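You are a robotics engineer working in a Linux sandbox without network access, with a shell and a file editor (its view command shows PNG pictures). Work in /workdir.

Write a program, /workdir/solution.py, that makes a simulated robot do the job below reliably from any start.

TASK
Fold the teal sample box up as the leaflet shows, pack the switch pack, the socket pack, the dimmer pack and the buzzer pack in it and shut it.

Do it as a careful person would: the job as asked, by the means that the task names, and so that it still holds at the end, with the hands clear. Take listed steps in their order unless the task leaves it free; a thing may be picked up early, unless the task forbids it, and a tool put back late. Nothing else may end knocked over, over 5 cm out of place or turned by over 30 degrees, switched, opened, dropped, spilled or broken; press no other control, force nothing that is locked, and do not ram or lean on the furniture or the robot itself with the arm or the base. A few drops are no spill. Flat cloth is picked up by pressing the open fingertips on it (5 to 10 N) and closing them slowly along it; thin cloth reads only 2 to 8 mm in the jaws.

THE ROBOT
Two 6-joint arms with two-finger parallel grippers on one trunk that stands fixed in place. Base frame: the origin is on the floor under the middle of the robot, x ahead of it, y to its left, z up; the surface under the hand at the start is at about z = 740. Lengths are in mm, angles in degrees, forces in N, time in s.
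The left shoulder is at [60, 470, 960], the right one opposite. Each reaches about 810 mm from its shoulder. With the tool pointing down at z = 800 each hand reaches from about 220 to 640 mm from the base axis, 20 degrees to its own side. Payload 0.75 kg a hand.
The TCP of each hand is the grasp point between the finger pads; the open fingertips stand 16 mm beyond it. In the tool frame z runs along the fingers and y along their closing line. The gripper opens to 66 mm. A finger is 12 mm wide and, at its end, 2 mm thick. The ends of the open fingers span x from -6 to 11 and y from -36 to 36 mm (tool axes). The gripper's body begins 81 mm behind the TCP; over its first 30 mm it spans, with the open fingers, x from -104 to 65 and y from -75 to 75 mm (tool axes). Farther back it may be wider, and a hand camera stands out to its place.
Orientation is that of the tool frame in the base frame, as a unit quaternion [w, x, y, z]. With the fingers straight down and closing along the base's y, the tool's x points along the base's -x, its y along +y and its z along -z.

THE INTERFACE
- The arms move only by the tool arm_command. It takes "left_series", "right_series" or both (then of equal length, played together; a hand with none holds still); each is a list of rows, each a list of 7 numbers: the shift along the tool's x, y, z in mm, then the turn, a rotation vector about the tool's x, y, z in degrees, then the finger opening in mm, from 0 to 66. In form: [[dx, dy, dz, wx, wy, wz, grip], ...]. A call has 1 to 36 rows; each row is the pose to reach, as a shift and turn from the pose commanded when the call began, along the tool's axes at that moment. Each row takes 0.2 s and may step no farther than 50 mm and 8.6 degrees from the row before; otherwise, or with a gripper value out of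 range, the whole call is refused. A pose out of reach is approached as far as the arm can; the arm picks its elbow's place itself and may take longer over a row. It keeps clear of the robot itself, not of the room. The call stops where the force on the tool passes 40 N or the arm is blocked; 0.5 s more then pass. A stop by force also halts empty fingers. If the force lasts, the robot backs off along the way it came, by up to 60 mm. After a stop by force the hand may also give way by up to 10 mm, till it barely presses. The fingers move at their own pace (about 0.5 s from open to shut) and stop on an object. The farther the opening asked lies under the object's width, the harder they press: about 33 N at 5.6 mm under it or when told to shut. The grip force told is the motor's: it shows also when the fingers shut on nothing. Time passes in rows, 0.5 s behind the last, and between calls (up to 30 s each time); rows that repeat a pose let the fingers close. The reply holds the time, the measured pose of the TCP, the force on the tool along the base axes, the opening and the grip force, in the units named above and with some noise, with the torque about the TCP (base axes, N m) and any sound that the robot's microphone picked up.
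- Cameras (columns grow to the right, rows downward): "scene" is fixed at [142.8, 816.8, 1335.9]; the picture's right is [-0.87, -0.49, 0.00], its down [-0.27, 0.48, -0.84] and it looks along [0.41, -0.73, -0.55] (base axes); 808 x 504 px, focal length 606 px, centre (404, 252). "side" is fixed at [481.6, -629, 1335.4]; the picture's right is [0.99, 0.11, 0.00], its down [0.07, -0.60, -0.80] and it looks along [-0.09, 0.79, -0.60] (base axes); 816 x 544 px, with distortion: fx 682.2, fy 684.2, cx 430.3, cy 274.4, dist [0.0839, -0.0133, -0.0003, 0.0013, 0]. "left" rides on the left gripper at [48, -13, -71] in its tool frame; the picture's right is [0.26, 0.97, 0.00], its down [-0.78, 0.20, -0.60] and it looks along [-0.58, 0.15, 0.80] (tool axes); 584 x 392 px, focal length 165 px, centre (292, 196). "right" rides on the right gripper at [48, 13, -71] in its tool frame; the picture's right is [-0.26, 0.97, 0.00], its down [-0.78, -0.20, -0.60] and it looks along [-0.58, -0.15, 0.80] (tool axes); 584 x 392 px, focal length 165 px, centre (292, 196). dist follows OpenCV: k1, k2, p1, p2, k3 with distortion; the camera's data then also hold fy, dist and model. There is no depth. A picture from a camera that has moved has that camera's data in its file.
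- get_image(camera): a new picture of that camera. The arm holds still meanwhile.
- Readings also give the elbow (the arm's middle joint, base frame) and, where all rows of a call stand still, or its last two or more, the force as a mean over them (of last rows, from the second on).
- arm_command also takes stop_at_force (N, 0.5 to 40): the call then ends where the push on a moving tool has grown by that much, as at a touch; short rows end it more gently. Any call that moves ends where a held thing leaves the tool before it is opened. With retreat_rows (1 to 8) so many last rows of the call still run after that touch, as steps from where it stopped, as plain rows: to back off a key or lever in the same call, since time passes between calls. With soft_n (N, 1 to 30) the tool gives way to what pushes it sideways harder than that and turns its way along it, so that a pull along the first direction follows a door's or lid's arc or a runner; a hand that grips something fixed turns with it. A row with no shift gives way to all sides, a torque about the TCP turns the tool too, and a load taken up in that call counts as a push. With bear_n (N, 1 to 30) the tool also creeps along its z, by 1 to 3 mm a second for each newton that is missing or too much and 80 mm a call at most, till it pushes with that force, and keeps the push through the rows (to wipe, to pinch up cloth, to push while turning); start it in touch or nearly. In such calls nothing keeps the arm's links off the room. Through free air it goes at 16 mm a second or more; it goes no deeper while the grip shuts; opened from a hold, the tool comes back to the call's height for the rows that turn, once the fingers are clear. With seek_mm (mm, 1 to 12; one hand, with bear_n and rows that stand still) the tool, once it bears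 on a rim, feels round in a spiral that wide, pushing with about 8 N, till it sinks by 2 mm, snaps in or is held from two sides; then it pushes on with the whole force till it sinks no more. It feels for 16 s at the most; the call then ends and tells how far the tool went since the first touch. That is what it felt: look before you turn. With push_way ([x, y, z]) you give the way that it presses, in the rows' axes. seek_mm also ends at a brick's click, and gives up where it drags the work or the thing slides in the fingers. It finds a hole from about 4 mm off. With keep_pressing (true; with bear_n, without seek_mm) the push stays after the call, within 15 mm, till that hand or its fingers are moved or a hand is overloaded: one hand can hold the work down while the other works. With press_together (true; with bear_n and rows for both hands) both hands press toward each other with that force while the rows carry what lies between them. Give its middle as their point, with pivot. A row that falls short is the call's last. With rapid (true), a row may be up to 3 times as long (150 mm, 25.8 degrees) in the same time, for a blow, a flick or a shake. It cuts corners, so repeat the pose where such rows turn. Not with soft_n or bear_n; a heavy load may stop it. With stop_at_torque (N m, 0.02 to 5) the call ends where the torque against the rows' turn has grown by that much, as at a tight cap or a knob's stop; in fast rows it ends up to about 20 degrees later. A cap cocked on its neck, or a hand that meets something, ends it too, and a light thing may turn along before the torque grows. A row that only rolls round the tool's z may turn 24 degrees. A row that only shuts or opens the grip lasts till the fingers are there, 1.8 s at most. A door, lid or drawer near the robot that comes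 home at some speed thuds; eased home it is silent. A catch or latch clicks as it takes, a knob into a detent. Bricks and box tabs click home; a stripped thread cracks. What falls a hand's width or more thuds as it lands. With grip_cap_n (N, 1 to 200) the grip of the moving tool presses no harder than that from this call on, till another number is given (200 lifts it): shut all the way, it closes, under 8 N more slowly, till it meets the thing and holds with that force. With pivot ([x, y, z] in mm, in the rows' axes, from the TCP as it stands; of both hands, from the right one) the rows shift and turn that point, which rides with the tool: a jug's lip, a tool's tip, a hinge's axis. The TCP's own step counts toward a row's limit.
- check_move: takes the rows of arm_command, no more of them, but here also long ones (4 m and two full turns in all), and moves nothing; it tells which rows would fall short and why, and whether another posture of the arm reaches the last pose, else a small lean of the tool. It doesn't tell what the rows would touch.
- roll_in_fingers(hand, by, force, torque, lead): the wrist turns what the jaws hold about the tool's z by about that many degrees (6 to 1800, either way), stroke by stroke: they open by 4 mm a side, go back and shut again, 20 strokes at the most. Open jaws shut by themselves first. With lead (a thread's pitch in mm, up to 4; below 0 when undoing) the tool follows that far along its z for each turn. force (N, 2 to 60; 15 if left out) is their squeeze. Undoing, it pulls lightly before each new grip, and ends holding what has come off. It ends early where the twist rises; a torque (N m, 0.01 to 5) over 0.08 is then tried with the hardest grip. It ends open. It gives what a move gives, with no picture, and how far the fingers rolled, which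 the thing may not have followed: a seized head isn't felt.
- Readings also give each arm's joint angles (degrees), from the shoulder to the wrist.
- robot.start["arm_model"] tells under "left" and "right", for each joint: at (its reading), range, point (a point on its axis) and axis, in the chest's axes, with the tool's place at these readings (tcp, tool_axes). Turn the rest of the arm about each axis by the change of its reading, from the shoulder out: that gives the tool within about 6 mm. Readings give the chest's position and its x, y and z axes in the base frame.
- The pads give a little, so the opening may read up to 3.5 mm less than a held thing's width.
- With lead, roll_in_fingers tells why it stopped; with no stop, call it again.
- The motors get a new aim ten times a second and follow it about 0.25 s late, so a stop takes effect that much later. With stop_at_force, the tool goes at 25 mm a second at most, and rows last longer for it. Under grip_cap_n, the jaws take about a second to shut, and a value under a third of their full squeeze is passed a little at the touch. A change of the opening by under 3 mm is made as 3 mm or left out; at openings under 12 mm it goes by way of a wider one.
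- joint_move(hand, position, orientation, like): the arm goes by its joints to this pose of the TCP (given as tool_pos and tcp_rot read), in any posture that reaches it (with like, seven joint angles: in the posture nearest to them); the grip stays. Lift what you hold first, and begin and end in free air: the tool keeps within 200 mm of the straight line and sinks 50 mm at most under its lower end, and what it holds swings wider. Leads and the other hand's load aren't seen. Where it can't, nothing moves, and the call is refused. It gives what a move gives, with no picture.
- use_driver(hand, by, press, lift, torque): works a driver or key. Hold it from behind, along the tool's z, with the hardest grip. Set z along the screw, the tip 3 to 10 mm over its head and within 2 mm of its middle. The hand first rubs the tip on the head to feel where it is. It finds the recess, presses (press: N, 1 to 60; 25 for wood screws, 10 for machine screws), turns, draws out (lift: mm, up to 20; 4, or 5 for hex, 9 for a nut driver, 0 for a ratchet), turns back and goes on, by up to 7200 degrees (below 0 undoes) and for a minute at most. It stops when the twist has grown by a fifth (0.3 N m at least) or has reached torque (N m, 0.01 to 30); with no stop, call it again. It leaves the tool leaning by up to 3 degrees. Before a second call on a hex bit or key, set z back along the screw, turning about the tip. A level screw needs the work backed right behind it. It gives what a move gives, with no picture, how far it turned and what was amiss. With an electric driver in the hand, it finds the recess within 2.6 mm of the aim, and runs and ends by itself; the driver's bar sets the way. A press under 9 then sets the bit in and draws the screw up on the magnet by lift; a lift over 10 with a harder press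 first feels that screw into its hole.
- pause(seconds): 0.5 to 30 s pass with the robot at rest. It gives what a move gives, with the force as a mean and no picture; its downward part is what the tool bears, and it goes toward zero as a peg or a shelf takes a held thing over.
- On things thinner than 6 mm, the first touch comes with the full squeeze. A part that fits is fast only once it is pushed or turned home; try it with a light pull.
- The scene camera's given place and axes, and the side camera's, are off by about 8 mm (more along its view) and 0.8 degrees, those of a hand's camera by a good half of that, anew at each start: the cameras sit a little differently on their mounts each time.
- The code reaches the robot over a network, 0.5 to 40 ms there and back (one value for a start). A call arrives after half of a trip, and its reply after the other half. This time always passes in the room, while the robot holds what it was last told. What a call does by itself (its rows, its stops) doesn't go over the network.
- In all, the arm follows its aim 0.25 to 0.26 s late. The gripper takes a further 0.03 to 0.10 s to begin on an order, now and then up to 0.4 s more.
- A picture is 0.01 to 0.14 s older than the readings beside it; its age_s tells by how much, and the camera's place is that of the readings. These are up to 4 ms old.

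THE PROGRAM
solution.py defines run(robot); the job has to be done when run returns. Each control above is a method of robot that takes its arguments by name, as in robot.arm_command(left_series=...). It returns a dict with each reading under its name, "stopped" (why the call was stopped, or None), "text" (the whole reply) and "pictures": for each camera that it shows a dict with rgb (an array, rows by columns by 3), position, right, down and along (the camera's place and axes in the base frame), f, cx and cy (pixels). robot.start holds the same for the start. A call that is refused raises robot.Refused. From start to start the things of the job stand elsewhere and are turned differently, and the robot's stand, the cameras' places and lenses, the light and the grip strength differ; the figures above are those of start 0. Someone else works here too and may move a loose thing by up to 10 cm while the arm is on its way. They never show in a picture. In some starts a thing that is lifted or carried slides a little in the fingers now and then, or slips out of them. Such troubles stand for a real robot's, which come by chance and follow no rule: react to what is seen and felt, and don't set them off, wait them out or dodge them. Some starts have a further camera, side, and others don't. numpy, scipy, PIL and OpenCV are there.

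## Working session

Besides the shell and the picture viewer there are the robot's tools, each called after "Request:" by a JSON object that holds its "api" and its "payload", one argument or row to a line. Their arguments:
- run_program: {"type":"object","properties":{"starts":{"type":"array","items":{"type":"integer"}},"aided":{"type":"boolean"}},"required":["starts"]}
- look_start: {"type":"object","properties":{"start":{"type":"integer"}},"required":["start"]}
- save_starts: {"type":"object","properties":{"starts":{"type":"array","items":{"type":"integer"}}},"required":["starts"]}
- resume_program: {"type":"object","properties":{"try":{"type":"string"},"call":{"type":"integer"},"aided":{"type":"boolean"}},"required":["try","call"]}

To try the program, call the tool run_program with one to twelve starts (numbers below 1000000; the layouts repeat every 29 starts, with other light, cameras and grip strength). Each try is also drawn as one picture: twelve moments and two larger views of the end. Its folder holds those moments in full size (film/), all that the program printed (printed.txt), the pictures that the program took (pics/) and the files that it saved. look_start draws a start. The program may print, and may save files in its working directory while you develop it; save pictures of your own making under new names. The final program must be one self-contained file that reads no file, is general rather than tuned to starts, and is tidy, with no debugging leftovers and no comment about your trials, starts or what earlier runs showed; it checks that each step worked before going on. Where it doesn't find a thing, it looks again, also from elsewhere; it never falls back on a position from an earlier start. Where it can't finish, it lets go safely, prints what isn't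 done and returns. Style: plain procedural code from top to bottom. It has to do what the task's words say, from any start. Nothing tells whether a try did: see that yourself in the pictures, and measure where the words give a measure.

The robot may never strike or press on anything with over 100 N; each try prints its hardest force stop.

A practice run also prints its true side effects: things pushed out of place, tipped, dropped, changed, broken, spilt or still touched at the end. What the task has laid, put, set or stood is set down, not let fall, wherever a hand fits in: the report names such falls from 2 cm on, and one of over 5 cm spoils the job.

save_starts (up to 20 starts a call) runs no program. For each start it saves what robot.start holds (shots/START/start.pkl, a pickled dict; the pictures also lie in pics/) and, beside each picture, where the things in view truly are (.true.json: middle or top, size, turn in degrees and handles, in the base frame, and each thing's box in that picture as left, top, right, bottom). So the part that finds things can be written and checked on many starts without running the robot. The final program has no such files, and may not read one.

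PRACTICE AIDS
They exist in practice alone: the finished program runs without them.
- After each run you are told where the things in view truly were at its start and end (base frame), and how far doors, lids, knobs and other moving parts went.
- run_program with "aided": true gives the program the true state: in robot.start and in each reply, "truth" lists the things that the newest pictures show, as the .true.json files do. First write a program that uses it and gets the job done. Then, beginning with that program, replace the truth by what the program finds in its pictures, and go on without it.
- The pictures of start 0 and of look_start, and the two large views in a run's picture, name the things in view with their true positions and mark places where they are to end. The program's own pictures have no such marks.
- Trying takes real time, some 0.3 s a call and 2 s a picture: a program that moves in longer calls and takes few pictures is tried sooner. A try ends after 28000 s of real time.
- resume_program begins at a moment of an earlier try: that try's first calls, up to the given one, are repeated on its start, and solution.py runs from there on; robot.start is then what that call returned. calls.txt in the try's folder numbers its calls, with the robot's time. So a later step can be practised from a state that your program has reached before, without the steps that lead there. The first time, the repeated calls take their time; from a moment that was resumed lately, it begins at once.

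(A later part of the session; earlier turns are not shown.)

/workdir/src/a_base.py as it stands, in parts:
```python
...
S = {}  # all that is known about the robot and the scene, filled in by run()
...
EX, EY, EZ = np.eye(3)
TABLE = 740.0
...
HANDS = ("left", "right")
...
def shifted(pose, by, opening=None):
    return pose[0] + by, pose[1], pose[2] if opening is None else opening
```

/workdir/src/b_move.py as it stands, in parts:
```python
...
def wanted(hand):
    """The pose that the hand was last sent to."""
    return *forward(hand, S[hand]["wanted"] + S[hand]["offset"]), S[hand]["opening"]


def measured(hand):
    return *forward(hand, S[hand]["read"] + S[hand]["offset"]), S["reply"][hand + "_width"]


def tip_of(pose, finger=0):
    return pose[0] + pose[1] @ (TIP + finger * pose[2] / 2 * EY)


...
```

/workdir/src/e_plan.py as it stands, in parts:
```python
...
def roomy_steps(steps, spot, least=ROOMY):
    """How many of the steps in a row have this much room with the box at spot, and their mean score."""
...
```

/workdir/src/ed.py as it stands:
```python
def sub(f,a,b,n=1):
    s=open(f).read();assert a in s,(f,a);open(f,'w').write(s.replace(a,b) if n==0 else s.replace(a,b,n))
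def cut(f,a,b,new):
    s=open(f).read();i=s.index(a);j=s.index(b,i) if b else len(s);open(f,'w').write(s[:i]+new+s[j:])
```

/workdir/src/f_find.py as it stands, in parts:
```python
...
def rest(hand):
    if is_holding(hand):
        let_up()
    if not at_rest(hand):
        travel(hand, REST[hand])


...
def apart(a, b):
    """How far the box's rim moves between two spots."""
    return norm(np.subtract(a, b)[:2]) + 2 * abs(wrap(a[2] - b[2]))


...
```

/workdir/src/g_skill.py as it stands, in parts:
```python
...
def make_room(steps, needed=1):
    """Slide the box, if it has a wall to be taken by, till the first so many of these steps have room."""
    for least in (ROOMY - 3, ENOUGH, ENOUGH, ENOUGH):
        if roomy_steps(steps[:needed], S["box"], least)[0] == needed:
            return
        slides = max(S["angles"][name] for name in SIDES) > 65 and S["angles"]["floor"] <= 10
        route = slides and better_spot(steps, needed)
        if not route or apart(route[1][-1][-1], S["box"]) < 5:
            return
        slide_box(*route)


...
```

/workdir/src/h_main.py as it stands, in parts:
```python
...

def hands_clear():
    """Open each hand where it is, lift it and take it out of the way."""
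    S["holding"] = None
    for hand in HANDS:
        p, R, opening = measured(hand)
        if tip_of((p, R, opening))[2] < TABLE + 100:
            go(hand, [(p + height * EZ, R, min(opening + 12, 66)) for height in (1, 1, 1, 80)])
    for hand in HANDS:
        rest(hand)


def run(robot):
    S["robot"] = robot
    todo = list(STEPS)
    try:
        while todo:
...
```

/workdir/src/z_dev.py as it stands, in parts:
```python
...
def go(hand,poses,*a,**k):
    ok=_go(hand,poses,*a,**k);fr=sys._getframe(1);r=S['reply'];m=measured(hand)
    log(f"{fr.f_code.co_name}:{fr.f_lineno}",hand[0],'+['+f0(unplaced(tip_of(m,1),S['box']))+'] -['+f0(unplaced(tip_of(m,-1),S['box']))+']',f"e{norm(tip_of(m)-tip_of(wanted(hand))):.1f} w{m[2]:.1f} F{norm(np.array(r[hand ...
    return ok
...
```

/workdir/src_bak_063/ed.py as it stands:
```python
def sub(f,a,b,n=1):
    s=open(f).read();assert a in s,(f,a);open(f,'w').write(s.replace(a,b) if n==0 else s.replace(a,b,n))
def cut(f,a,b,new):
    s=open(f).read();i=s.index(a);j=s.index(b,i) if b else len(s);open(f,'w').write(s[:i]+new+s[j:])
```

```bash
cd /workdir/src; cat > /tmp/e.py <<'E'
from ed import *
sub('g_skill.py','''        if not route or apart(route[1][-1][-1], S["box"]) < 5:''','''        if not route or roomy_steps(steps, route[1][-1][-1])[0] <= roomy_steps(steps, S["box"], least)[0]:''')
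E
PYTHONPATH=. python3 /tmp/e.py; (OMP_NUM_THREADS=1 python3 study.py 13 $(seq 87 2 115) > /tmp/st0.txt 2>&1 &  OMP_NUM_THREADS=1 python3 study.py $(seq 88 2 115) > /tmp/st1.txt 2>&1; wait); cat /tmp/st0.txt /tmp/st1.txt | sort -n | sed 's/  */ /g;s/\. / /g;s/\.\]/]/g' | cut -c1-170 | grep -a '!!!\|[a-z][LR]-*[0-2] \|^13\|Error'; cat /tmp/st0.txt /tmp/st1.txt | wc -l; cat mk.py; sed -n '/^def swing_start/,$p' g_skill.py
```

```text
13 ->[377 119 31]L1 ->[339 139 14]L1 roR20 ->[472 -39 29]L1 ->[427 26 15]L1 liL20 14
112 rfL-1 ->[382 -24 30]L1 roR20 ->[353 -1 -16]L1 ->[365 -12 -1]L1 liL14 7
114 ->[386 153 17]L1 lfL1 ->[331 145 16]L1 roR20 ->[397 141 2]L1 liL38 11
30
# mk.py final | mk.py LAST | mk.py LAST runs(comma) FIRST [state-name [exp.py]]
import sys,glob,pickle
a=sys.argv[1:];src=''.join(open(f).read().rstrip()+'\n\n\n' for f in sorted(glob.glob('/workdir/src/[a-h]_*.py'))).rstrip()+'\n'
if a[:1]!=['final']:
    st=[];first=0
    if len(a)>1:
        first=int(a[2])
        for r in a[1].split(','):
            for d in glob.glob('/workdir/runs/'+r+('' if 'start' in r else '*')):
                for f in glob.glob(f'{d}/state_{a[3] if len(a)>3 else first}.pkl'): b=open(f,'rb').read();st.append(b.hex());print('resume',d.split('/')[-1],pickle.loads(b)[0])
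    src+=open('/workdir/src/z_dev.py').read()+(open(a[4]).read() if len(a)>4 else '')+f"CALLS={__import__('os').environ.get('CALLS',9999)}\nFIRST,LAST,STATE={first},{int(a[0]) if a else 99},{st!r}\n"
open('/workdir/solution.py','w').write(src)
def swing_start():
    """The angles of the back wall and the lid, and the place on the lid, at which its swing begins."""
    back, lid = S["angles"]["back wall"] - 9, np.clip(S["angles"]["lid"] - 5, 0, 45)
    return back, lid, 110 if lid < 15 else max(22, (42 - 50 * sin(back)) / sin(back + lid))


def get_behind_lid(hand, way, helper):
    """Set the other hand before the box, so that it cannot slide, and this one behind the lid."""
    behind = shifted(lid_pose(way, *swing_start()), [0, 40, 0])
    make_way(hand, guide_pose(helper, -75, 35))
    if not come_to(OTHER[hand], guide_pose(helper, -85, 110)):
        return False
    go(OTHER[hand], [on_box(guide_pose(helper, y, z)) for y, z in ((-85, 110), (-82, 35), (-75, 35))])
    S["holding"] = OTHER[hand], helper
    if not come_to(hand, shifted(behind, 95 * EZ)):
        return False
    go(hand, [on_box(behind)])
    return True


def swing_lid(hand, way):
    """Stand the back wall up and swing the lid over. Whether the rear finger gets down behind the back wall."""
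    back, lid, along = swing_start()
    rising = [(angle, lid, along) for angle in np.linspace(back, 90, 12)]
    go(hand, [on_box(lid_pose(way, *row)) for row in (*rising, *np.linspace(rising[-1], (90, 55, 58), 11))],
       touching=True)
    go(hand, [on_box(corner_pose(way, 36, 6))], hold=1, touching=True)
    S["holding"] = None
    return tip_of(measured(hand), way[0])[2] < TABLE + 49


def tuck_flap(hand, way, helper):
    """Bring the lid down from its back corner, while the other hand guides the flap in behind the front wall."""
    other = OTHER[hand]
    go(other, [on_box(guide_pose(helper, *point)) for point in ((-90, 45), (-120, 85), (-115, 125))])
    go(hand, [on_box(corner_pose(way, 37))], touching=True)
    go(other, [on_box(guide_pose(helper, -96, 115))])
    settle(other, 2)
    go(other, [on_box(guide_pose(helper, -48, 82))], step=10, touching=True)
    for tilt, point in ((33, (-50, 73)), (30, (-52, 66)), (27, (-54, 63))):
        go(other, [on_box(guide_pose(helper, *point))], touching=True)
        go(hand, [on_box(corner_pose(way, tilt))], touching=True)
    go(other, [on_box(guide_pose(helper, *point)) for point in ((-100, 75), (-130, 110))])
    go(hand, [on_box(corner_pose(way, 13))], hold=2, touching=True)
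    press_lid(hand, way, 14, 66)


def press_lid(hand, way, y, opening):
    """Press the lid home with the front fingertip, and come off it gently."""
    go(hand, [on_box(lid_hand(way, y, 52.5, 4, opening, -1))], push=-1.5 * EZ, hold=2, step=5)
    go(hand, [on_box(lid_hand(way, y + 2, z, 4, opening, -1)) for z in (53, 54.5, 56, 58, 61, 65, 70, 80)
              for _ in range(2)], touching=True)


def is_shut(hand, way):
    """Look at the lid from behind, where the least gap shows."""
    travel(hand, on_box(shifted(corner_pose(way, 37), [0, 90, 60])))
    known, locked = S["angles"], S["locked"]
    S.update(angles={**known, **SHUT}, locked=[name for name in NAMES if name != "lid"])
    fit = track_box(look(hand), S["box"], {"lid": 6})
    S.update(angles=known, locked=locked)
    return fit is not None and fit["share"] > 0.58 and fit["angles"]["lid"] > 85


def shut_lid():
    """Shut the lid, and press it down again till it is seen to stay."""
    for _ in range(7):
        hand, way, helper = plan_for("lid")
        y = next((y for y in (-30, -15, 0) if stroke_room(
            hand, stacked(lid_hand(way, y, z, 4, 0, -1) for z in (53, 120)), S["box"], ()) > ROOMY), 14)
        if S["angles"]["back wall"] + S["angles"]["lid"] >= 160:
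            if not come_to(hand, lid_hand(way, y, 120, 4, 0, -1)):
                continue
        elif not get_behind_lid(hand, way, helper):
            continue
        elif swing_lid(hand, way):
            tuck_flap(hand, way, helper)
            S["angles"].update(SHUT)
        else:
            go(hand, [shifted(wanted(hand), rot(2, S["box"][2]) @ [0, 60, up]) for up in (60, 180)])
        if S["angles"]["back wall"] + S["angles"]["lid"] >= 160:
            go(hand, [on_box(lid_hand(way, y, 85, 4, 0, -1))], hold=2)
            settle(hand, 1.5)
            press_lid(hand, way, y, 0)
            if is_shut(hand, way):
                return
        see_box(hand, {"lid": 6}, [SHUT] + [{"back wall": back, "lid": lid, "flap": flap} for back, lid, flap in (
            (87, 72, 98), (72, 55, 60), (52, 52, 60), (33, 10, 60), (14, 60, 60))], higher=110)
    raise GiveUp("the lid does not stay shut")
```

```bash
cd /workdir/src; cat > /tmp/e.py <<'E'
from ed import *
cut('h_main.py','def hands_clear','def run','''def hands_clear():
    """Set down what a hand carries, open each hand where it is, lift it and take it out of the way."""
    S["holding"] = None
    for hand in HANDS:
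        if len(S[hand]["cargo"]):
            go(hand, [shifted(wanted(hand), (TABLE + 12 - tip_of(wanted(hand))[2]) * EZ)], stop_at_force=15)
            S[hand]["cargo"] = np.zeros((0, 3))
        p, R, opening = measured(hand)
        if tip_of((p, R, opening))[2] < TABLE + 100:
            go(hand, [(p + height * EZ, R, min(opening + 12, 66)) for height in (1, 1, 1, 80)])
    for hand in HANDS:
        rest(hand)


''')
E
PYTHONPATH=. python3 /tmp/e.py; sed -n '/^def look_round/,$p' f_find.py; python3 mk.py 13; cp -r /workdir/src /workdir/src_bak_064
```

```text
def look_round():
    """Find all things, and learn the arms' errors."""
    start = S["robot"].start
    S.update(reply=start, clicks=0, fixed={}, angles=dict(FLAT), packs={}, stance={}, packed={}, rooms={},
             holding=None, plan=None, locked=(), shunned=set(), box=np.array([400.0, 150, 0]),
             cameras=[camera for camera in start["pictures"] if camera not in HANDS])
    for hand in HANDS:
        mount, view = camera_mount(hand, start["pictures"][hand])
        S[hand] = dict(offset=np.zeros(6), mount=mount, view=view, opening=66, cargo=np.zeros((0, 3)))
        rest_at(hand, joint_reading(start, hand))
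        S[hand]["told"] = told_mount(hand, start["pictures"][hand])
    views = {camera: view_of(camera, picture) for camera, picture in start["pictures"].items()}
    S["box"] = find_box([views[camera] for camera in ("scene", *HANDS)], anywhere=True)
    S["box"] = find_box([views[camera] for camera in S["cameras"]])
    survey(list(views.values()), S["box"])
    survey(list(views.values()), calibrate(views))
    for name in PACK_COLOURS:
        if name not in S["packs"]:
            look_for_pack(name)
```

Request:
{"api": "run_program", "payload": {
  "starts": [52,54,57,42,32,55,43,47,51,35,38,48],
  "aided": true
}}

```text
start 52: the program ran to its end; ended at 1160 s after 779 calls; force stops 7, the hardest at 40 N; side effects: none; picture: runs/064_start52/film.png
truly, at the start (base frame, mm): teal sample box middle [444.0, 230.0, 741.0], turned -27.0 degrees; switch pack middle [374.0, -64.0, 755.0], turned -113.0 degrees; teal sample box inside top [445.0, 231.0, 743.0], turned -27.0 degrees; socket pack middle [371.0, -225.0, 755.0], turned -79.0 degrees; dimmer pack middle [532.0, 7.0, 755.0], turned -112.0 degrees; buzzer pack middle [552.0, -121.0, 755.0], turned 151.0 degrees; teal sample box front wall middle [401.0, 146.0, 741.0], turned to -0.0 degrees (shut 90.0, open 0.0); teal sample box wall top middle [388.0, 121.0, 741.0], turned to -0.0 degrees (shut 90.0, open 0.0); teal sample box left front ear middle [304.0, 196.0, 741.0], turned to -0.0 degrees (shut 90.0, open 0.0); teal sample box inner wall middle [375.0, 96.0, 741.0], turned to -0.0 degrees (shut 90.0, open 0.0); teal sample box left side middle [347.0, 280.0, 741.0], turned to -0.0 degrees (shut 90.0, open 0.0); teal sample box right front ear middle [497.0, 95.0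, 741.0], turned to -0.0 degrees (shut 90.0, open 0.0); teal sample box right side middle [541.0, 180.0, 741.0], turned to -0.0 degrees (shut 90.0, open 0.0); teal sample box back wall middle [488.0, 314.0, 741.0], turned to -0.0 degrees (shut 90.0, open 0.0); teal sample box left back ear middle [391.0, 363.0, 741.0], turned to 0.0 degrees (shut 90.0, open 0.0); teal sample box right back ear middle [584.0, 263.0, 741.0], turned to 0.0 degrees (shut 90.0, open 0.0)
truly, at the end (base frame, mm): teal sample box middle [436.0, 155.0, 741.0], turned 16.0 degrees; switch pack middle [406.0, 127.0, 758.0], turned -164.0 degrees; teal sample box inside top [436.0, 156.0, 743.0], turned 16.0 degrees; socket pack middle [468.0, 202.0, 758.0], turned 20.0 degrees; dimmer pack middle [395.0, 179.0, 758.0], turned 15.0 degrees; buzzer pack middle [473.0, 148.0, 758.0], turned -164.0 degrees; teal sample box left back ear middle [364.0, 203.0, 767.0], turned to 89.5 degrees (shut 90.0, open 0.0); teal sample box back wall middle [417.0, 222.0, 767.0], turned to 89.0 degrees (shut 90.0, open 0.0); teal sample box lid middle [435.0, 160.0, 789.0], turned to 93.6 degrees (shut 90.0, open 0.0); teal sample box right back ear middle [472.0, 234.0, 767.0], turned to 89.5 degrees (shut 90.0, open 0.0); teal sample box left lid wing middle [360.0, 137.0, 770.0], turned to 93.9 degrees (shut 90.0, open 0.0); teal sample box left side middle [355.0, 132.0, 767.0], turned to 89.6 degrees (shut 90.0, open 0.0); teal sample box right lid wing middle [509.0, 180.0, 770.0], turned to 97.8 degrees (shut 90.0, open 0.0); teal sample box right side middle [517.0, 178.0, 767.0], turned to 89.6 degrees (shut 90.0, open 0.0); teal sample box wall top middle [454.0, 91.0, 792.0], turned to 88.3 degrees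 (shut 90.0, open 0.0); teal sample box left front ear middle [402.0, 76.0, 767.0], turned to 89.6 degrees (shut 90.0, open 0.0)
truly, parts that move: teal sample box front wall turns from 90 (shut) to 0 (open) degrees: -0 at the start, -9.7 to 93.7 on the way, 89.4 at the end; teal sample box wall top turns from 90 (shut) to 0 (open) degrees: -0 at the start, -0.2 to 88.4 on the way, 88.3 at the end; teal sample box left front ear turns from 90 (shut) to 0 (open) degrees: -0 at the start, -11.9 to 149.8 on the way, 89.6 at the end; teal sample box inner wall turns from 90 (shut) to 0 (open) degrees: -0 at the start, -0 to 120.2 on the way, 90.8 at the end; teal sample box left side turns from 90 (shut) to 0 (open) degrees: -0 at the start, -0 to 139.5 on the way, 89.6 at the end; teal sample box right front ear turns from 90 (shut) to 0 (open) degrees: -0 at the start, -11.1 to 148.7 on the way, 89.6 at the end; teal sample box right side turns from 90 (shut) to 0 (open) degrees: -0 at the start, -0 to 140.3 on the way, 89.6 at the end; teal sample box back wall turns from 90 (shut) to 0 (open) degrees: -0 at the start, -1 to 90.6 on the way, 89 at the end
0:24/67s 1:205/294s 2:232/355s 3:263/415s 4:283/462s 5:293/490s 6:430/668s 7:455/712s 8:627/952s 9:656/980s 10:690/1029s 11:711/1058s 12:747/1103s 13:777/1154s cpu 64 LS=90 RS=90 LF=90 LB=90 RB=90 WT=88 BW=89 LID=94 LW=94 RW=98

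start 54: the program ran to its end; ended at 1232 s after 775 calls; force stops 9, the hardest at 53 N; side effects: none; picture: runs/064_start54/film.png
truly, at the start (base frame, mm): teal sample box middle [345.0, 157.0, 741.0], turned 48.0 degrees; switch pack middle [575.0, -242.0, 755.0], turned -52.0 degrees; teal sample box inside top [344.0, 158.0, 743.0], turned 48.0 degrees; socket pack middle [451.0, -154.0, 755.0], turned 45.0 degrees; dimmer pack middle [622.0, -74.0, 755.0], turned -81.0 degrees; buzzer pack middle [622.0, 56.0, 755.0], turned 130.0 degrees; teal sample box left front ear middle [343.0, 13.0, 741.0], turned to -0.0 degrees (shut 90.0, open 0.0); teal sample box back wall middle [275.0, 220.0, 741.0], turned to -0.0 degrees (shut 90.0, open 0.0); teal sample box left side middle [272.0, 76.0, 741.0], turned to -0.0 degrees (shut 90.0, open 0.0); teal sample box front wall middle [415.0, 94.0, 741.0], turned to -0.0 degrees (shut 90.0, open 0.0); teal sample box left back ear middle [203.0, 139.0, 741.0], turned to 0.0 degrees (shut 90.0, open 0.0); teal sample box right side middle [418.0, 239.0, 741.0], turned to -0.0 degrees (shut 90.0, open 0.0); teal sample box wall top middle [436.0, 75.0, 741.0], turned to -0.0 degrees (shut 90.0, open 0.0); teal sample box right back ear middle [348.0, 301.0, 741.0], turned to 0.0 degrees (shut 90.0, open 0.0); teal sample box inner wall middle [457.0, 57.0, 741.0], turned to -0.0 degrees (shut 90.0, open 0.0); teal sample box lid middle [209.0, 280.0, 741.0], turned to -0.0 degrees (shut 90.0, open 0.0)
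truly, at the end (base frame, mm): teal sample box middle [331.0, 0.0, 741.0], turned 1.0 degrees; switch pack middle [290.0, -19.0, 758.0], turned 1.0 degrees; teal sample box inside top [331.0, 2.0, 743.0], turned 1.0 degrees; socket pack middle [361.0, -20.0, 758.0], turned 0.0 degrees; dimmer pack middle [293.0, 31.0, 758.0], turned 2.0 degrees; buzzer pack middle [363.0, 36.0, 758.0], turned -1.0 degrees; leaflet middle [531.0, 371.0, 873.0], turned -40.0 degrees; teal sample box wall top middle [331.0, -66.0, 792.0], turned to 84.9 degrees (shut 90.0, open 0.0); teal sample box front wall middle [332.0, -69.0, 767.0], turned to 89.4 degrees (shut 90.0, open 0.0); teal sample box left front ear middle [277.0, -67.0, 767.0], turned to 89.6 degrees (shut 90.0, open 0.0); teal sample box back wall middle [330.0, 69.0, 767.0], turned to 90.0 degrees (shut 90.0, open 0.0); teal sample box inner wall middle [331.0, -62.0, 767.0], turned to 94.2 degrees (shut 90.0, open 0.0); teal sample box left back ear middle [273.0, 65.0, 767.0], turned to 89.6 degrees (shut 90.0, open 0.0); teal sample box lid flap middle [331.0, -59.0, 765.0], turned to 87.3 degrees (shut 90.0, open 0.0); teal sample box right front ear middle [386.0, -65.0, 767.0], turned to 89.6 degrees (shut 90.0, open 0.0); teal sample box right back ear middle [386.0, 67.0, 767.0], turned to 89.6 degrees (shut 90.0, open 0.0)
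truly, parts that move: teal sample box left front ear turns from 90 (shut) to 0 (open) degrees: -0 at the start, -15.5 to 149.6 on the way, 89.6 at the end; teal sample box back wall turns from 90 (shut) to 0 (open) degrees: -0 at the start, -9.1 to 90.7 on the way, 90 at the end; teal sample box left side turns from 90 (shut) to 0 (open) degrees: -0 at the start, -0 to 142.2 on the way, 89.5 at the end; teal sample box front wall turns from 90 (shut) to 0 (open) degrees: -0 at the start, -6.2 to 91 on the way, 89.4 at the end; teal sample box left back ear turns from 90 (shut) to 0 (open) degrees: 0 at the start, -15.6 to 157.5 on the way, 89.6 at the end; teal sample box right side turns from 90 (shut) to 0 (open) degrees: -0 at the start, -0 to 141.6 on the way, 89.5 at the end; teal sample box wall top turns from 90 (shut) to 0 (open) degrees: -0 at the start, -0.2 to 87.9 on the way, 84.9 at the end; teal sample box right back ear turns from 90 (shut) to 0 (open) degrees: 0 at the start, -13.8 to 155.8 on the way, 89.6 at the end
0:28/86s 1:215/342s 2:234/381s 3:275/459s 4:291/498s 5:309/544s 6:433/721s 7:455/767s 8:636/1028s 9:660/1064s 10:676/1085s 11:709/1129s 12:742/1173s 13:773/1225s cpu 92 LF=90 RF=90 LB=90 RB=90 FW=89 WT=85 IW=94 BW=90 FL=87

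start 57: the program ran to its end; ended at 1327 s after 827 calls; force stops 6, the hardest at 43 N; side effects: none; picture: runs/064_start57/film.png
truly, at the start (base frame, mm): teal sample box middle [268.0, 348.0, 741.0], turned 33.0 degrees; switch pack middle [439.0, -90.0, 755.0], turned 28.0 degrees; teal sample box inside top [267.0, 350.0, 743.0], turned 33.0 degrees; socket pack middle [281.0, 77.0, 755.0], turned 102.0 degrees; dimmer pack middle [451.0, 100.0, 755.0], turned -33.0 degrees; buzzer pack middle [533.0, 56.0, 755.0], turned -78.0 degrees; teal sample box right front ear middle [412.0, 329.0, 741.0], turned to -0.0 degrees (shut 90.0, open 0.0); teal sample box front wall middle [320.0, 270.0, 741.0], turned to -0.0 degrees (shut 90.0, open 0.0); leaflet middle [454.0, 534.0, 873.0], turned -53.0 degrees; teal sample box wall top middle [336.0, 246.0, 741.0], turned to -0.0 degrees (shut 90.0, open 0.0); teal sample box right side middle [359.0, 408.0, 741.0], turned to -0.0 degrees (shut 90.0, open 0.0); teal sample box inner wall middle [351.0, 222.0, 741.0], turned to -0.0 degrees (shut 90.0, open 0.0); teal sample box right back ear middle [308.0, 487.0, 741.0], turned to 0.0 degrees (shut 90.0, open 0.0); teal sample box left front ear middle [229.0, 209.0, 741.0], turned to -0.0 degrees (shut 90.0, open 0.0); teal sample box back wall middle [216.0, 427.0, 741.0], turned to -0.0 degrees (shut 90.0, open 0.0); teal sample box left side middle [177.0, 288.0, 741.0], turned to -0.0 degrees (shut 90.0, open 0.0)
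truly, at the end (base frame, mm): teal sample box middle [338.0, 41.0, 741.0], turned 2.0 degrees; switch pack middle [298.0, 17.0, 758.0], turned -2.0 degrees; teal sample box inside top [338.0, 42.0, 743.0], turned 2.0 degrees; socket pack middle [298.0, 74.0, 758.0], turned 179.0 degrees; dimmer pack middle [372.0, 19.0, 758.0], turned 2.0 degrees; buzzer pack middle [371.0, 77.0, 758.0], turned 1.0 degrees; leaflet middle [454.0, 534.0, 873.0], turned -53.0 degrees; teal sample box back wall middle [336.0, 110.0, 767.0], turned to 89.9 degrees (shut 90.0, open 0.0); teal sample box right back ear middle [393.0, 108.0, 767.0], turned to 89.6 degrees (shut 90.0, open 0.0); teal sample box lid middle [338.0, 46.0, 788.0], turned to 93.1 degrees (shut 90.0, open 0.0); teal sample box wall top middle [340.0, -25.0, 792.0], turned to 85.6 degrees (shut 90.0, open 0.0); teal sample box left side middle [254.0, 38.0, 767.0], turned to 89.5 degrees (shut 90.0, open 0.0); teal sample box right lid wing middle [416.0, 46.0, 769.0], turned to 96.4 degrees (shut 90.0, open 0.0); teal sample box front wall middle [340.0, -29.0, 767.0], turned to 89.4 degrees (shut 90.0, open 0.0); teal sample box left front ear middle [285.0, -27.0, 767.0], turned to 89.6 degrees (shut 90.0, open 0.0); teal sample box right side middle [423.0, 43.0, 767.0], turned to 89.5 degrees (shut 90.0, open 0.0)
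truly, parts that move: teal sample box right front ear turns from 90 (shut) to 0 (open) degrees: -0 at the start, -14.9 to 148.9 on the way, 89.6 at the end; teal sample box front wall turns from 90 (shut) to 0 (open) degrees: -0 at the start, -11.2 to 90.7 on the way, 89.4 at the end; teal sample box wall top turns from 90 (shut) to 0 (open) degrees: -0 at the start, -0.2 to 87.7 on the way, 85.6 at the end; teal sample box right side turns from 90 (shut) to 0 (open) degrees: -0 at the start, -0 to 141.9 on the way, 89.5 at the end; teal sample box inner wall turns from 90 (shut) to 0 (open) degrees: -0 at the start, -0 to 124.7 on the way, 93.5 at the end; teal sample box right back ear turns from 90 (shut) to 0 (open) degrees: 0 at the start, -14.9 to 150.7 on the way, 89.6 at the end; teal sample box left front ear turns from 90 (shut) to 0 (open) degrees: -0 at the start, -12.7 to 156 on the way, 89.6 at the end; teal sample box back wall turns from 90 (shut) to 0 (open) degrees: -0 at the start, -6.6 to 90.6 on the way, 89.9 at the end
0:16/45s 1:196/297s 2:272/443s 3:290/487s 4:316/542s 5:334/589s 6:483/808s 7:505/854s 8:676/1094s 9:717/1153s 10:736/1178s 11:771/1231s 12:789/1256s 13:825/1319s cpu 90 LS=90 LB=90 RB=90 FW=89 WT=86 BW=90 LID=93 LW=93 RW=96

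start 42: the program ran to its end; ended at 1286 s after 704 calls; force stops 1, the hardest at 42 N; side effects: none; picture: runs/064_start42/film.png
truly, at the start (base frame, mm): teal sample box middle [321.0, 156.0, 741.0], turned 18.0 degrees; switch pack middle [470.0, -73.0, 755.0], turned 93.0 degrees; teal sample box inside top [320.0, 158.0, 743.0], turned 18.0 degrees; socket pack middle [594.0, 129.0, 755.0], turned 79.0 degrees; dimmer pack middle [521.0, 12.0, 755.0], turned -125.0 degrees; buzzer pack middle [675.0, -152.0, 755.0], turned -156.0 degrees; teal sample box right side middle [424.0, 191.0, 741.0], turned to -0.0 degrees (shut 90.0, open 0.0); teal sample box inner wall middle [368.0, 13.0, 741.0], turned to 0.0 degrees (shut 90.0, open 0.0); teal sample box right back ear middle [395.0, 280.0, 741.0], turned to 0.0 degrees (shut 90.0, open 0.0); teal sample box back wall middle [291.0, 246.0, 741.0], turned to -0.0 degrees (shut 90.0, open 0.0); teal sample box wall top middle [359.0, 40.0, 741.0], turned to -0.0 degrees (shut 90.0, open 0.0); teal sample box right front ear middle [454.0, 101.0, 741.0], turned to -0.0 degrees (shut 90.0, open 0.0); teal sample box front wall middle [350.0, 67.0, 741.0], turned to -0.0 degrees (shut 90.0, open 0.0); teal sample box left front ear middle [247.0, 32.0, 741.0], turned to -0.0 degrees (shut 90.0, open 0.0); teal sample box left side middle [217.0, 122.0, 741.0], turned to -0.0 degrees (shut 90.0, open 0.0); teal sample box right lid wing middle [355.0, 364.0, 741.0], turned to 0.0 degrees (shut 90.0, open 0.0)
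truly, at the end (base frame, mm): teal sample box middle [475.0, -53.0, 741.0], turned 28.0 degrees; switch pack middle [520.0, -163.0, 755.0], turned 87.0 degrees; teal sample box inside top [474.0, -51.0, 743.0], turned 28.0 degrees; socket pack middle [594.0, 129.0, 755.0], turned 79.0 degrees; dimmer pack middle [593.0, -108.0, 755.0], turned -122.0 degrees; buzzer pack middle [675.0, -152.0, 755.0], turned -156.0 degrees; teal sample box lid flap middle [360.0, 159.0, 841.0], turned to 0.0 degrees (shut 90.0, open 0.0); leaflet middle [504.0, 434.0, 873.0], turned -61.0 degrees; teal sample box lid middle [395.0, 95.0, 799.0], turned to 0.2 degrees (shut 90.0, open 0.0); teal sample box right lid wing middle [480.0, 144.0, 800.0], turned to 0.3 degrees (shut 90.0, open 0.0); teal sample box left front ear middle [458.0, -137.0, 767.0], turned to 89.6 degrees (shut 90.0, open 0.0); teal sample box left lid wing middle [308.0, 50.0, 800.0], turned to 0.2 degrees (shut 90.0, open 0.0); teal sample box left side middle [401.0, -93.0, 767.0], turned to 89.1 degrees (shut 90.0, open 0.0); teal sample box wall top middle [507.0, -111.0, 793.0], turned to 74.0 degrees (shut 90.0, open 0.0); teal sample box front wall middle [508.0, -114.0, 767.0], turned to 89.7 degrees (shut 90.0, open 0.0); teal sample box inner wall middle [505.0, -108.0, 769.0], turned to 104.9 degrees (shut 90.0, open 0.0)
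truly, parts that move: teal sample box right side turns from 90 (shut) to 0 (open) degrees: -0 at the start, -0 to 142.3 on the way, 89.1 at the end; teal sample box inner wall turns from 90 (shut) to 0 (open) degrees: 0 at the start, 0 to 122 on the way, 104.9 at the end; teal sample box right back ear turns from 90 (shut) to 0 (open) degrees: 0 at the start, -15.9 to 157.8 on the way, 85.2 at the end; teal sample box back wall turns from 90 (shut) to 0 (open) degrees: -0 at the start, -1.8 to 90.7 on the way, 29.9 at the end; teal sample box wall top turns from 90 (shut) to 0 (open) degrees: -0 at the start, -0.9 to 89 on the way, 74 at the end; teal sample box right front ear turns from 90 (shut) to 0 (open) degrees: -0 at the start, -15.9 to 159.1 on the way, 89.8 at the end; teal sample box front wall turns from 90 (shut) to 0 (open) degrees: -0 at the start, -12.4 to 91.2 on the way, 89.7 at the end; teal sample box left front ear turns from 90 (shut) to 0 (open) degrees: -0 at the start, -13.3 to 154.4 on the way, 89.6 at the end
0:29/94s 1:232/359s 2:250/398s 3:269/437s 4:288/484s 5:299/513s 6:416/684s 7:432/718s Stopped: the left wing does not stay up. Not done: fold the lid's wings and flap; put the switch pack in; put the socket pack in; put the dimmer pack in; put the buzzer pack in; shut the lid.
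cpu 85 LS=89 LF=90 FW=90 WT=74 IW=105 LID=0 LW=0 RW=0 FL=0

start 32: the program ran to its end; ended at 102 s after 32 calls; force stops 0; side effects: none; picture: runs/064_start32/film.png
truly, at the start (base frame, mm): teal sample box middle [336.0, 114.0, 741.0], turned 71.0 degrees; switch pack middle [441.0, -99.0, 755.0], turned -171.0 degrees; teal sample box inside top [335.0, 115.0, 743.0], turned 71.0 degrees; socket pack middle [588.0, -69.0, 755.0], turned -77.0 degrees; dimmer pack middle [621.0, -182.0, 755.0], turned 55.0 degrees; buzzer pack middle [629.0, 58.0, 755.0], turned 75.0 degrees; teal sample box front wall middle [426.0, 84.0, 741.0], turned to -0.0 degrees (shut 90.0, open 0.0); teal sample box back wall middle [247.0, 144.0, 741.0], turned to -0.0 degrees (shut 90.0, open 0.0); teal sample box left side middle [301.0, 11.0, 741.0], turned to -0.0 degrees (shut 90.0, open 0.0); teal sample box right side middle [371.0, 218.0, 741.0], turned to -0.0 degrees (shut 90.0, open 0.0); teal sample box wall top middle [453.0, 75.0, 741.0], turned to -0.0 degrees (shut 90.0, open 0.0); teal sample box left front ear middle [391.0, -20.0, 741.0], turned to -0.0 degrees (shut 90.0, open 0.0); teal sample box right front ear middle [461.0, 187.0, 741.0], turned to -0.0 degrees (shut 90.0, open 0.0); teal sample box inner wall middle [479.0, 66.0, 741.0], turned to -0.0 degrees (shut 90.0, open 0.0); teal sample box left back ear middle [213.0, 41.0, 741.0], turned to 0.0 degrees (shut 90.0, open 0.0); teal sample box right back ear middle [282.0, 247.0, 741.0], turned to 0.0 degrees (shut 90.0, open 0.0)
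truly, at the end (base frame, mm): teal sample box middle [336.0, 114.0, 741.0], turned 71.0 degrees; switch pack middle [441.0, -99.0, 755.0], turned -171.0 degrees; teal sample box inside top [335.0, 115.0, 743.0], turned 71.0 degrees; socket pack middle [588.0, -69.0, 755.0], turned -77.0 degrees; dimmer pack middle [621.0, -182.0, 755.0], turned 55.0 degrees; buzzer pack middle [629.0, 58.0, 755.0], turned 75.0 degrees; teal sample box right back ear middle [282.0, 247.0, 741.0], turned to 0.0 degrees (shut 90.0, open 0.0); leaflet middle [526.0, 352.0, 873.0], turned -36.0 degrees; teal sample box right lid wing middle [191.0, 267.0, 741.0], turned to 0.0 degrees (shut 90.0, open 0.0); teal sample box right side middle [371.0, 218.0, 741.0], turned to -0.0 degrees (shut 90.0, open 0.0); teal sample box back wall middle [247.0, 144.0, 741.0], turned to -0.0 degrees (shut 90.0, open 0.0); teal sample box lid middle [163.0, 173.0, 741.0], turned to -0.0 degrees (shut 90.0, open 0.0); teal sample box right front ear middle [461.0, 187.0, 741.0], turned to -0.0 degrees (shut 90.0, open 0.0); teal sample box front wall middle [426.0, 84.0, 741.0], turned to -0.0 degrees (shut 90.0, open 0.0); teal sample box wall top middle [453.0, 75.0, 741.0], turned to -0.0 degrees (shut 90.0, open 0.0); teal sample box left lid wing middle [128.0, 81.0, 741.0], turned to 0.0 degrees (shut 90.0, open 0.0)
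truly, parts that move: teal sample box front wall turns from 90 (shut) to 0 (open) degrees: -0 at the start, -0 to -0 on the way, -0 at the end; teal sample box back wall turns from 90 (shut) to 0 (open) degrees: -0 at the start, -0 to -0 on the way, -0 at the end; teal sample box left side turns from 90 (shut) to 0 (open) degrees: -0 at the start, -0 to -0 on the way, -0 at the end; teal sample box right side turns from 90 (shut) to 0 (open) degrees: -0 at the start, -0 to -0 on the way, -0 at the end; teal sample box wall top turns from 90 (shut) to 0 (open) degrees: -0 at the start, -0 to -0 on the way, -0 at the end; teal sample box left front ear turns from 90 (shut) to 0 (open) degrees: -0 at the start, -0 to -0 on the way, -0 at the end; teal sample box right front ear turns from 90 (shut) to 0 (open) degrees: -0 at the start, -0 to -0 on the way, -0 at the end; teal sample box inner wall turns from 90 (shut) to 0 (open) degrees: -0 at the start, -0 to -0 on the way, -0 at the end
Stopped: the flat box cannot be made out. Not done: find the things; fold the sides up; turn the left front ear in; turn the right front ear in; turn the left back ear in; turn the right back ear in; roll the front wall over; fold the back wall up; fold the lid's wings and flap; put the switch pack in; put the socket pack in; put the dimmer pack in; put the buzzer pack in; shut the lid.
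cpu 25 RS=-0 RF=-0 RB=0 FW=-0 WT=-0 BW=-0 LID=-0 LW=0 RW=0

start 55: the program ran to its end; ended at 1161 s after 711 calls; force stops 0; side effects: none; picture: runs/064_start55/film.png
truly, at the start (base frame, mm): teal sample box middle [509.0, 190.0, 741.0], turned -4.0 degrees; switch pack middle [366.0, -48.0, 755.0], turned 116.0 degrees; teal sample box inside top [510.0, 192.0, 743.0], turned -4.0 degrees; socket pack middle [613.0, -98.0, 755.0], turned -72.0 degrees; dimmer pack middle [457.0, -281.0, 755.0], turned 162.0 degrees; buzzer pack middle [557.0, -176.0, 755.0], turned -8.0 degrees; teal sample box left front ear middle [395.0, 102.0, 741.0], turned to -0.0 degrees (shut 90.0, open 0.0); teal sample box left side middle [401.0, 197.0, 741.0], turned to -0.0 degrees (shut 90.0, open 0.0); teal sample box left back ear middle [407.0, 290.0, 741.0], turned to 0.0 degrees (shut 90.0, open 0.0); teal sample box front wall middle [504.0, 96.0, 741.0], turned to -0.0 degrees (shut 90.0, open 0.0); teal sample box wall top middle [502.0, 68.0, 741.0], turned to -0.0 degrees (shut 90.0, open 0.0); teal sample box inner wall middle [500.0, 40.0, 741.0], turned to -0.0 degrees (shut 90.0, open 0.0); teal sample box back wall middle [515.0, 284.0, 741.0], turned to -0.0 degrees (shut 90.0, open 0.0); teal sample box left lid wing middle [423.0, 382.0, 741.0], turned to 0.0 degrees (shut 90.0, open 0.0); teal sample box right front ear middle [612.0, 88.0, 741.0], turned to -0.0 degrees (shut 90.0, open 0.0); teal sample box right side middle [618.0, 183.0, 741.0], turned to -0.0 degrees (shut 90.0, open 0.0)
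truly, at the end (base frame, mm): teal sample box middle [390.0, 131.0, 741.0], turned -3.0 degrees; switch pack middle [351.0, 111.0, 758.0], turned -3.0 degrees; teal sample box inside top [390.0, 132.0, 743.0], turned -3.0 degrees; socket pack middle [429.0, 168.0, 758.0], turned -3.0 degrees; dimmer pack middle [355.0, 170.0, 758.0], turned 177.0 degrees; buzzer pack middle [422.0, 117.0, 758.0], turned -4.0 degrees; teal sample box left back ear middle [337.0, 199.0, 767.0], turned to 89.6 degrees (shut 90.0, open 0.0); teal sample box back wall middle [393.0, 200.0, 767.0], turned to 90.0 degrees (shut 90.0, open 0.0); teal sample box lid middle [390.0, 136.0, 789.0], turned to 92.3 degrees (shut 90.0, open 0.0); teal sample box left lid wing middle [312.0, 137.0, 770.0], turned to 92.7 degrees (shut 90.0, open 0.0); teal sample box right back ear middle [449.0, 194.0, 767.0], turned to 89.6 degrees (shut 90.0, open 0.0); teal sample box left side middle [306.0, 135.0, 767.0], turned to 89.4 degrees (shut 90.0, open 0.0); teal sample box right lid wing middle [468.0, 130.0, 770.0], turned to 95.9 degrees (shut 90.0, open 0.0); teal sample box wall top middle [387.0, 65.0, 792.0], turned to 88.2 degrees (shut 90.0, open 0.0); teal sample box right side middle [474.0, 127.0, 767.0], turned to 89.4 degrees (shut 90.0, open 0.0); teal sample box left front ear middle [332.0, 68.0, 767.0], turned to 89.6 degrees (shut 90.0, open 0.0)
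truly, parts that move: teal sample box left front ear turns from 90 (shut) to 0 (open) degrees: -0 at the start, -7.4 to 154.4 on the way, 89.6 at the end; teal sample box left side turns from 90 (shut) to 0 (open) degrees: -0 at the start, -0 to 138.6 on the way, 89.4 at the end; teal sample box left back ear turns from 90 (shut) to 0 (open) degrees: 0 at the start, -7.4 to 158.9 on the way, 89.6 at the end; teal sample box front wall turns from 90 (shut) to 0 (open) degrees: -0 at the start, -19.7 to 90.6 on the way, 89.4 at the end; teal sample box wall top turns from 90 (shut) to 0 (open) degrees: -0 at the start, -0.1 to 89.5 on the way, 88.2 at the end; teal sample box inner wall turns from 90 (shut) to 0 (open) degrees: -0 at the start, -0 to 125.4 on the way, 91 at the end; teal sample box back wall turns from 90 (shut) to 0 (open) degrees: -0 at the start, -1.8 to 90.7 on the way, 90 at the end; teal sample box left lid wing turns from 90 (shut) to 0 (open) degrees: 0 at the start, 0 to 172 on the way, 92.7 at the end
0:26/77s 1:191/320s 2:210/359s 3:238/417s 4:261/473s 5:278/519s 6:389/688s 7:409/728s 8:559/936s 9:579/965s 10:612/1006s 11:646/1051s 12:681/1104s 13:709/1153s cpu 79 LS=89 RS=89 LF=90 LB=90 RB=90 WT=88 BW=90 LID=92 LW=93 RW=96

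start 43: the program ran to its end; ended at 1210 s after 807 calls; force stops 6, the hardest at 47 N; side effects: none; picture: runs/064_start43/film.png
truly, at the start (base frame, mm): teal sample box middle [475.0, 219.0, 741.0], turned 1.0 degrees; switch pack middle [396.0, -142.0, 755.0], turned -14.0 degrees; teal sample box inside top [475.0, 221.0, 743.0], turned 1.0 degrees; socket pack middle [388.0, -230.0, 755.0], turned 83.0 degrees; dimmer pack middle [571.0, -99.0, 755.0], turned -76.0 degrees; buzzer pack middle [565.0, -21.0, 755.0], turned -24.0 degrees; teal sample box left front ear middle [367.0, 123.0, 741.0], turned to -0.0 degrees (shut 90.0, open 0.0); teal sample box left side middle [366.0, 218.0, 741.0], turned to -0.0 degrees (shut 90.0, open 0.0); teal sample box wall top middle [476.0, 97.0, 741.0], turned to -0.0 degrees (shut 90.0, open 0.0); teal sample box front wall middle [476.0, 125.0, 741.0], turned to -0.0 degrees (shut 90.0, open 0.0); teal sample box inner wall middle [477.0, 69.0, 741.0], turned to -0.0 degrees (shut 90.0, open 0.0); teal sample box left back ear middle [365.0, 312.0, 741.0], turned to 0.0 degrees (shut 90.0, open 0.0); teal sample box back wall middle [474.0, 314.0, 741.0], turned to -0.0 degrees (shut 90.0, open 0.0); teal sample box right front ear middle [585.0, 126.0, 741.0], turned to -0.0 degrees (shut 90.0, open 0.0); teal sample box right side middle [584.0, 221.0, 741.0], turned to -0.0 degrees (shut 90.0, open 0.0); teal sample box left lid wing middle [375.0, 404.0, 741.0], turned to 0.0 degrees (shut 90.0, open 0.0)
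truly, at the end (base frame, mm): teal sample box middle [378.0, 110.0, 741.0], turned -1.0 degrees; switch pack middle [341.0, 148.0, 758.0], turned -1.0 degrees; teal sample box inside top [378.0, 112.0, 743.0], turned -1.0 degrees; socket pack middle [417.0, 93.0, 758.0], turned -179.0 degrees; dimmer pack middle [345.0, 85.0, 758.0], turned -1.0 degrees; buzzer pack middle [411.0, 142.0, 758.0], turned -2.0 degrees; teal sample box left back ear middle [323.0, 177.0, 767.0], turned to 89.6 degrees (shut 90.0, open 0.0); teal sample box back wall middle [379.0, 179.0, 767.0], turned to 89.8 degrees (shut 90.0, open 0.0); teal sample box right back ear middle [435.0, 175.0, 767.0], turned to 89.6 degrees (shut 90.0, open 0.0); teal sample box lid middle [378.0, 115.0, 788.0], turned to 93.2 degrees (shut 90.0, open 0.0); teal sample box left lid wing middle [300.0, 114.0, 769.0], turned to 92.9 degrees (shut 90.0, open 0.0); teal sample box left side middle [294.0, 111.0, 767.0], turned to 89.5 degrees (shut 90.0, open 0.0); teal sample box right lid wing middle [456.0, 112.0, 769.0], turned to 96.4 degrees (shut 90.0, open 0.0); teal sample box right side middle [462.0, 109.0, 767.0], turned to 89.5 degrees (shut 90.0, open 0.0); teal sample box wall top middle [377.0, 44.0, 792.0], turned to 88.5 degrees (shut 90.0, open 0.0); teal sample box lid flap middle [377.0, 52.0, 764.0], turned to 86.9 degrees (shut 90.0, open 0.0)
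truly, parts that move: teal sample box left front ear turns from 90 (shut) to 0 (open) degrees: -0 at the start, -11.7 to 154 on the way, 89.6 at the end; teal sample box left side turns from 90 (shut) to 0 (open) degrees: -0 at the start, -0 to 140.6 on the way, 89.5 at the end; teal sample box wall top turns from 90 (shut) to 0 (open) degrees: -0 at the start, -0.4 to 88.5 on the way, 88.5 at the end; teal sample box front wall turns from 90 (shut) to 0 (open) degrees: -0 at the start, -2.2 to 90.6 on the way, 89.4 at the end; teal sample box inner wall turns from 90 (shut) to 0 (open) degrees: -0 at the start, -0 to 132 on the way, 90.7 at the end; teal sample box left back ear turns from 90 (shut) to 0 (open) degrees: 0 at the start, -11.7 to 158.6 on the way, 89.6 at the end; teal sample box back wall turns from 90 (shut) to 0 (open) degrees: -0 at the start, -0.9 to 90.6 on the way, 89.8 at the end; teal sample box right front ear turns from 90 (shut) to 0 (open) degrees: -0 at the start, -14.1 to 155.8 on the way, 89.6 at the end
0:32/82s 1:221/337s 2:246/392s 3:265/431s 4:285/478s 5:298/507s 6:438/708s 7:462/751s 8:626/969s 9:686/1034s 10:721/1079s 11:746/1107s 12:776/1151s 13:805/1202s cpu 68 LS=90 RS=90 LB=90 RB=90 WT=88 BW=90 LID=93 LW=93 RW=96 FL=87

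start 47: the program ran to its end; ended at 1168 s after 739 calls; force stops 0; side effects: none; picture: runs/064_start47/film.png
truly, at the start (base frame, mm): teal sample box middle [389.0, 192.0, 741.0], turned 12.0 degrees; switch pack middle [500.0, -41.0, 755.0], turned 169.0 degrees; teal sample box inside top [389.0, 194.0, 743.0], turned 12.0 degrees; socket pack middle [369.0, -46.0, 755.0], turned 7.0 degrees; dimmer pack middle [474.0, -172.0, 755.0], turned 122.0 degrees; buzzer pack middle [587.0, -76.0, 755.0], turned -10.0 degrees; teal sample box front wall middle [408.0, 100.0, 741.0], turned to -0.0 degrees (shut 90.0, open 0.0); teal sample box wall top middle [414.0, 72.0, 741.0], turned to -0.0 degrees (shut 90.0, open 0.0); teal sample box left side middle [282.0, 170.0, 741.0], turned to 0.0 degrees (shut 90.0, open 0.0); teal sample box left front ear middle [302.0, 77.0, 741.0], turned to -0.0 degrees (shut 90.0, open 0.0); teal sample box back wall middle [370.0, 284.0, 741.0], turned to -0.0 degrees (shut 90.0, open 0.0); teal sample box right side middle [496.0, 214.0, 741.0], turned to -0.0 degrees (shut 90.0, open 0.0); teal sample box inner wall middle [420.0, 45.0, 741.0], turned to -0.0 degrees (shut 90.0, open 0.0); teal sample box right front ear middle [515.0, 121.0, 741.0], turned to -0.0 degrees (shut 90.0, open 0.0); teal sample box left back ear middle [263.0, 262.0, 741.0], turned to 0.0 degrees (shut 90.0, open 0.0); teal sample box right back ear middle [477.0, 306.0, 741.0], turned to 0.0 degrees (shut 90.0, open 0.0)
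truly, at the end (base frame, mm): teal sample box middle [434.0, 176.0, 741.0], turned 12.0 degrees; switch pack middle [401.0, 155.0, 758.0], turned -169.0 degrees; teal sample box inside top [434.0, 177.0, 743.0], turned 12.0 degrees; dimmer pack middle [392.0, 203.0, 758.0], turned -169.0 degrees; buzzer pack middle [470.0, 166.0, 758.0], turned 12.0 degrees; teal sample box left back ear middle [366.0, 228.0, 767.0], turned to 89.6 degrees (shut 90.0, open 0.0); teal sample box back wall middle [420.0, 243.0, 767.0], turned to 90.0 degrees (shut 90.0, open 0.0); teal sample box left lid wing middle [357.0, 162.0, 771.0], turned to 94.3 degrees (shut 90.0, open 0.0); teal sample box lid middle [433.0, 181.0, 790.0], turned to 91.3 degrees (shut 90.0, open 0.0); teal sample box left side middle [352.0, 158.0, 767.0], turned to 89.3 degrees (shut 90.0, open 0.0); teal sample box right back ear middle [476.0, 252.0, 767.0], turned to 89.6 degrees (shut 90.0, open 0.0); teal sample box right lid wing middle [509.0, 194.0, 771.0], turned to 97.6 degrees (shut 90.0, open 0.0); teal sample box wall top middle [448.0, 111.0, 792.0], turned to 87.6 degrees (shut 90.0, open 0.0); teal sample box left front ear middle [394.0, 100.0, 767.0], turned to 89.6 degrees (shut 90.0, open 0.0); teal sample box right side middle [517.0, 193.0, 767.0], turned to 89.3 degrees (shut 90.0, open 0.0); teal sample box lid flap middle [447.0, 118.0, 768.0], turned to 88.9 degrees (shut 90.0, open 0.0)
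truly, parts that move: teal sample box front wall turns from 90 (shut) to 0 (open) degrees: -0 at the start, -9.7 to 91 on the way, 89.4 at the end; teal sample box wall top turns from 90 (shut) to 0 (open) degrees: -0 at the start, -0.2 to 89.1 on the way, 87.6 at the end; teal sample box left side turns from 90 (shut) to 0 (open) degrees: 0 at the start, 0 to 141.2 on the way, 89.3 at the end; teal sample box left front ear turns from 90 (shut) to 0 (open) degrees: -0 at the start, -14.6 to 150.4 on the way, 89.6 at the end; teal sample box back wall turns from 90 (shut) to 0 (open) degrees: -0 at the start, -1.4 to 90.6 on the way, 90 at the end; teal sample box right side turns from 90 (shut) to 0 (open) degrees: -0 at the start, -0 to 141.2 on the way, 89.3 at the end; teal sample box inner wall turns from 90 (shut) to 0 (open) degrees: -0 at the start, -0 to 126.1 on the way, 91.6 at the end; teal sample box right front ear turns from 90 (shut) to 0 (open) degrees: -0 at the start, -12.9 to 156.3 on the way, 89.6 at the end
0:28/78s 1:191/297s 2:214/349s 3:230/386s 4:247/433s 5:257/462s 6:374/624s 7:393/664s 8:590/962s 9:624/1006s 10:644/1028s 11:675/1068s 12:708/1111s 13:737/1162s cpu 78 LS=89 RS=89 LF=90 LB=90 RB=90 WT=88 BW=90 LID=91 LW=94 RW=98

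start 51: the program ran to its end; ended at 1167 s after 701 calls; force stops 3, the hardest at 40 N; side effects: none; picture: runs/064_start51/film.png
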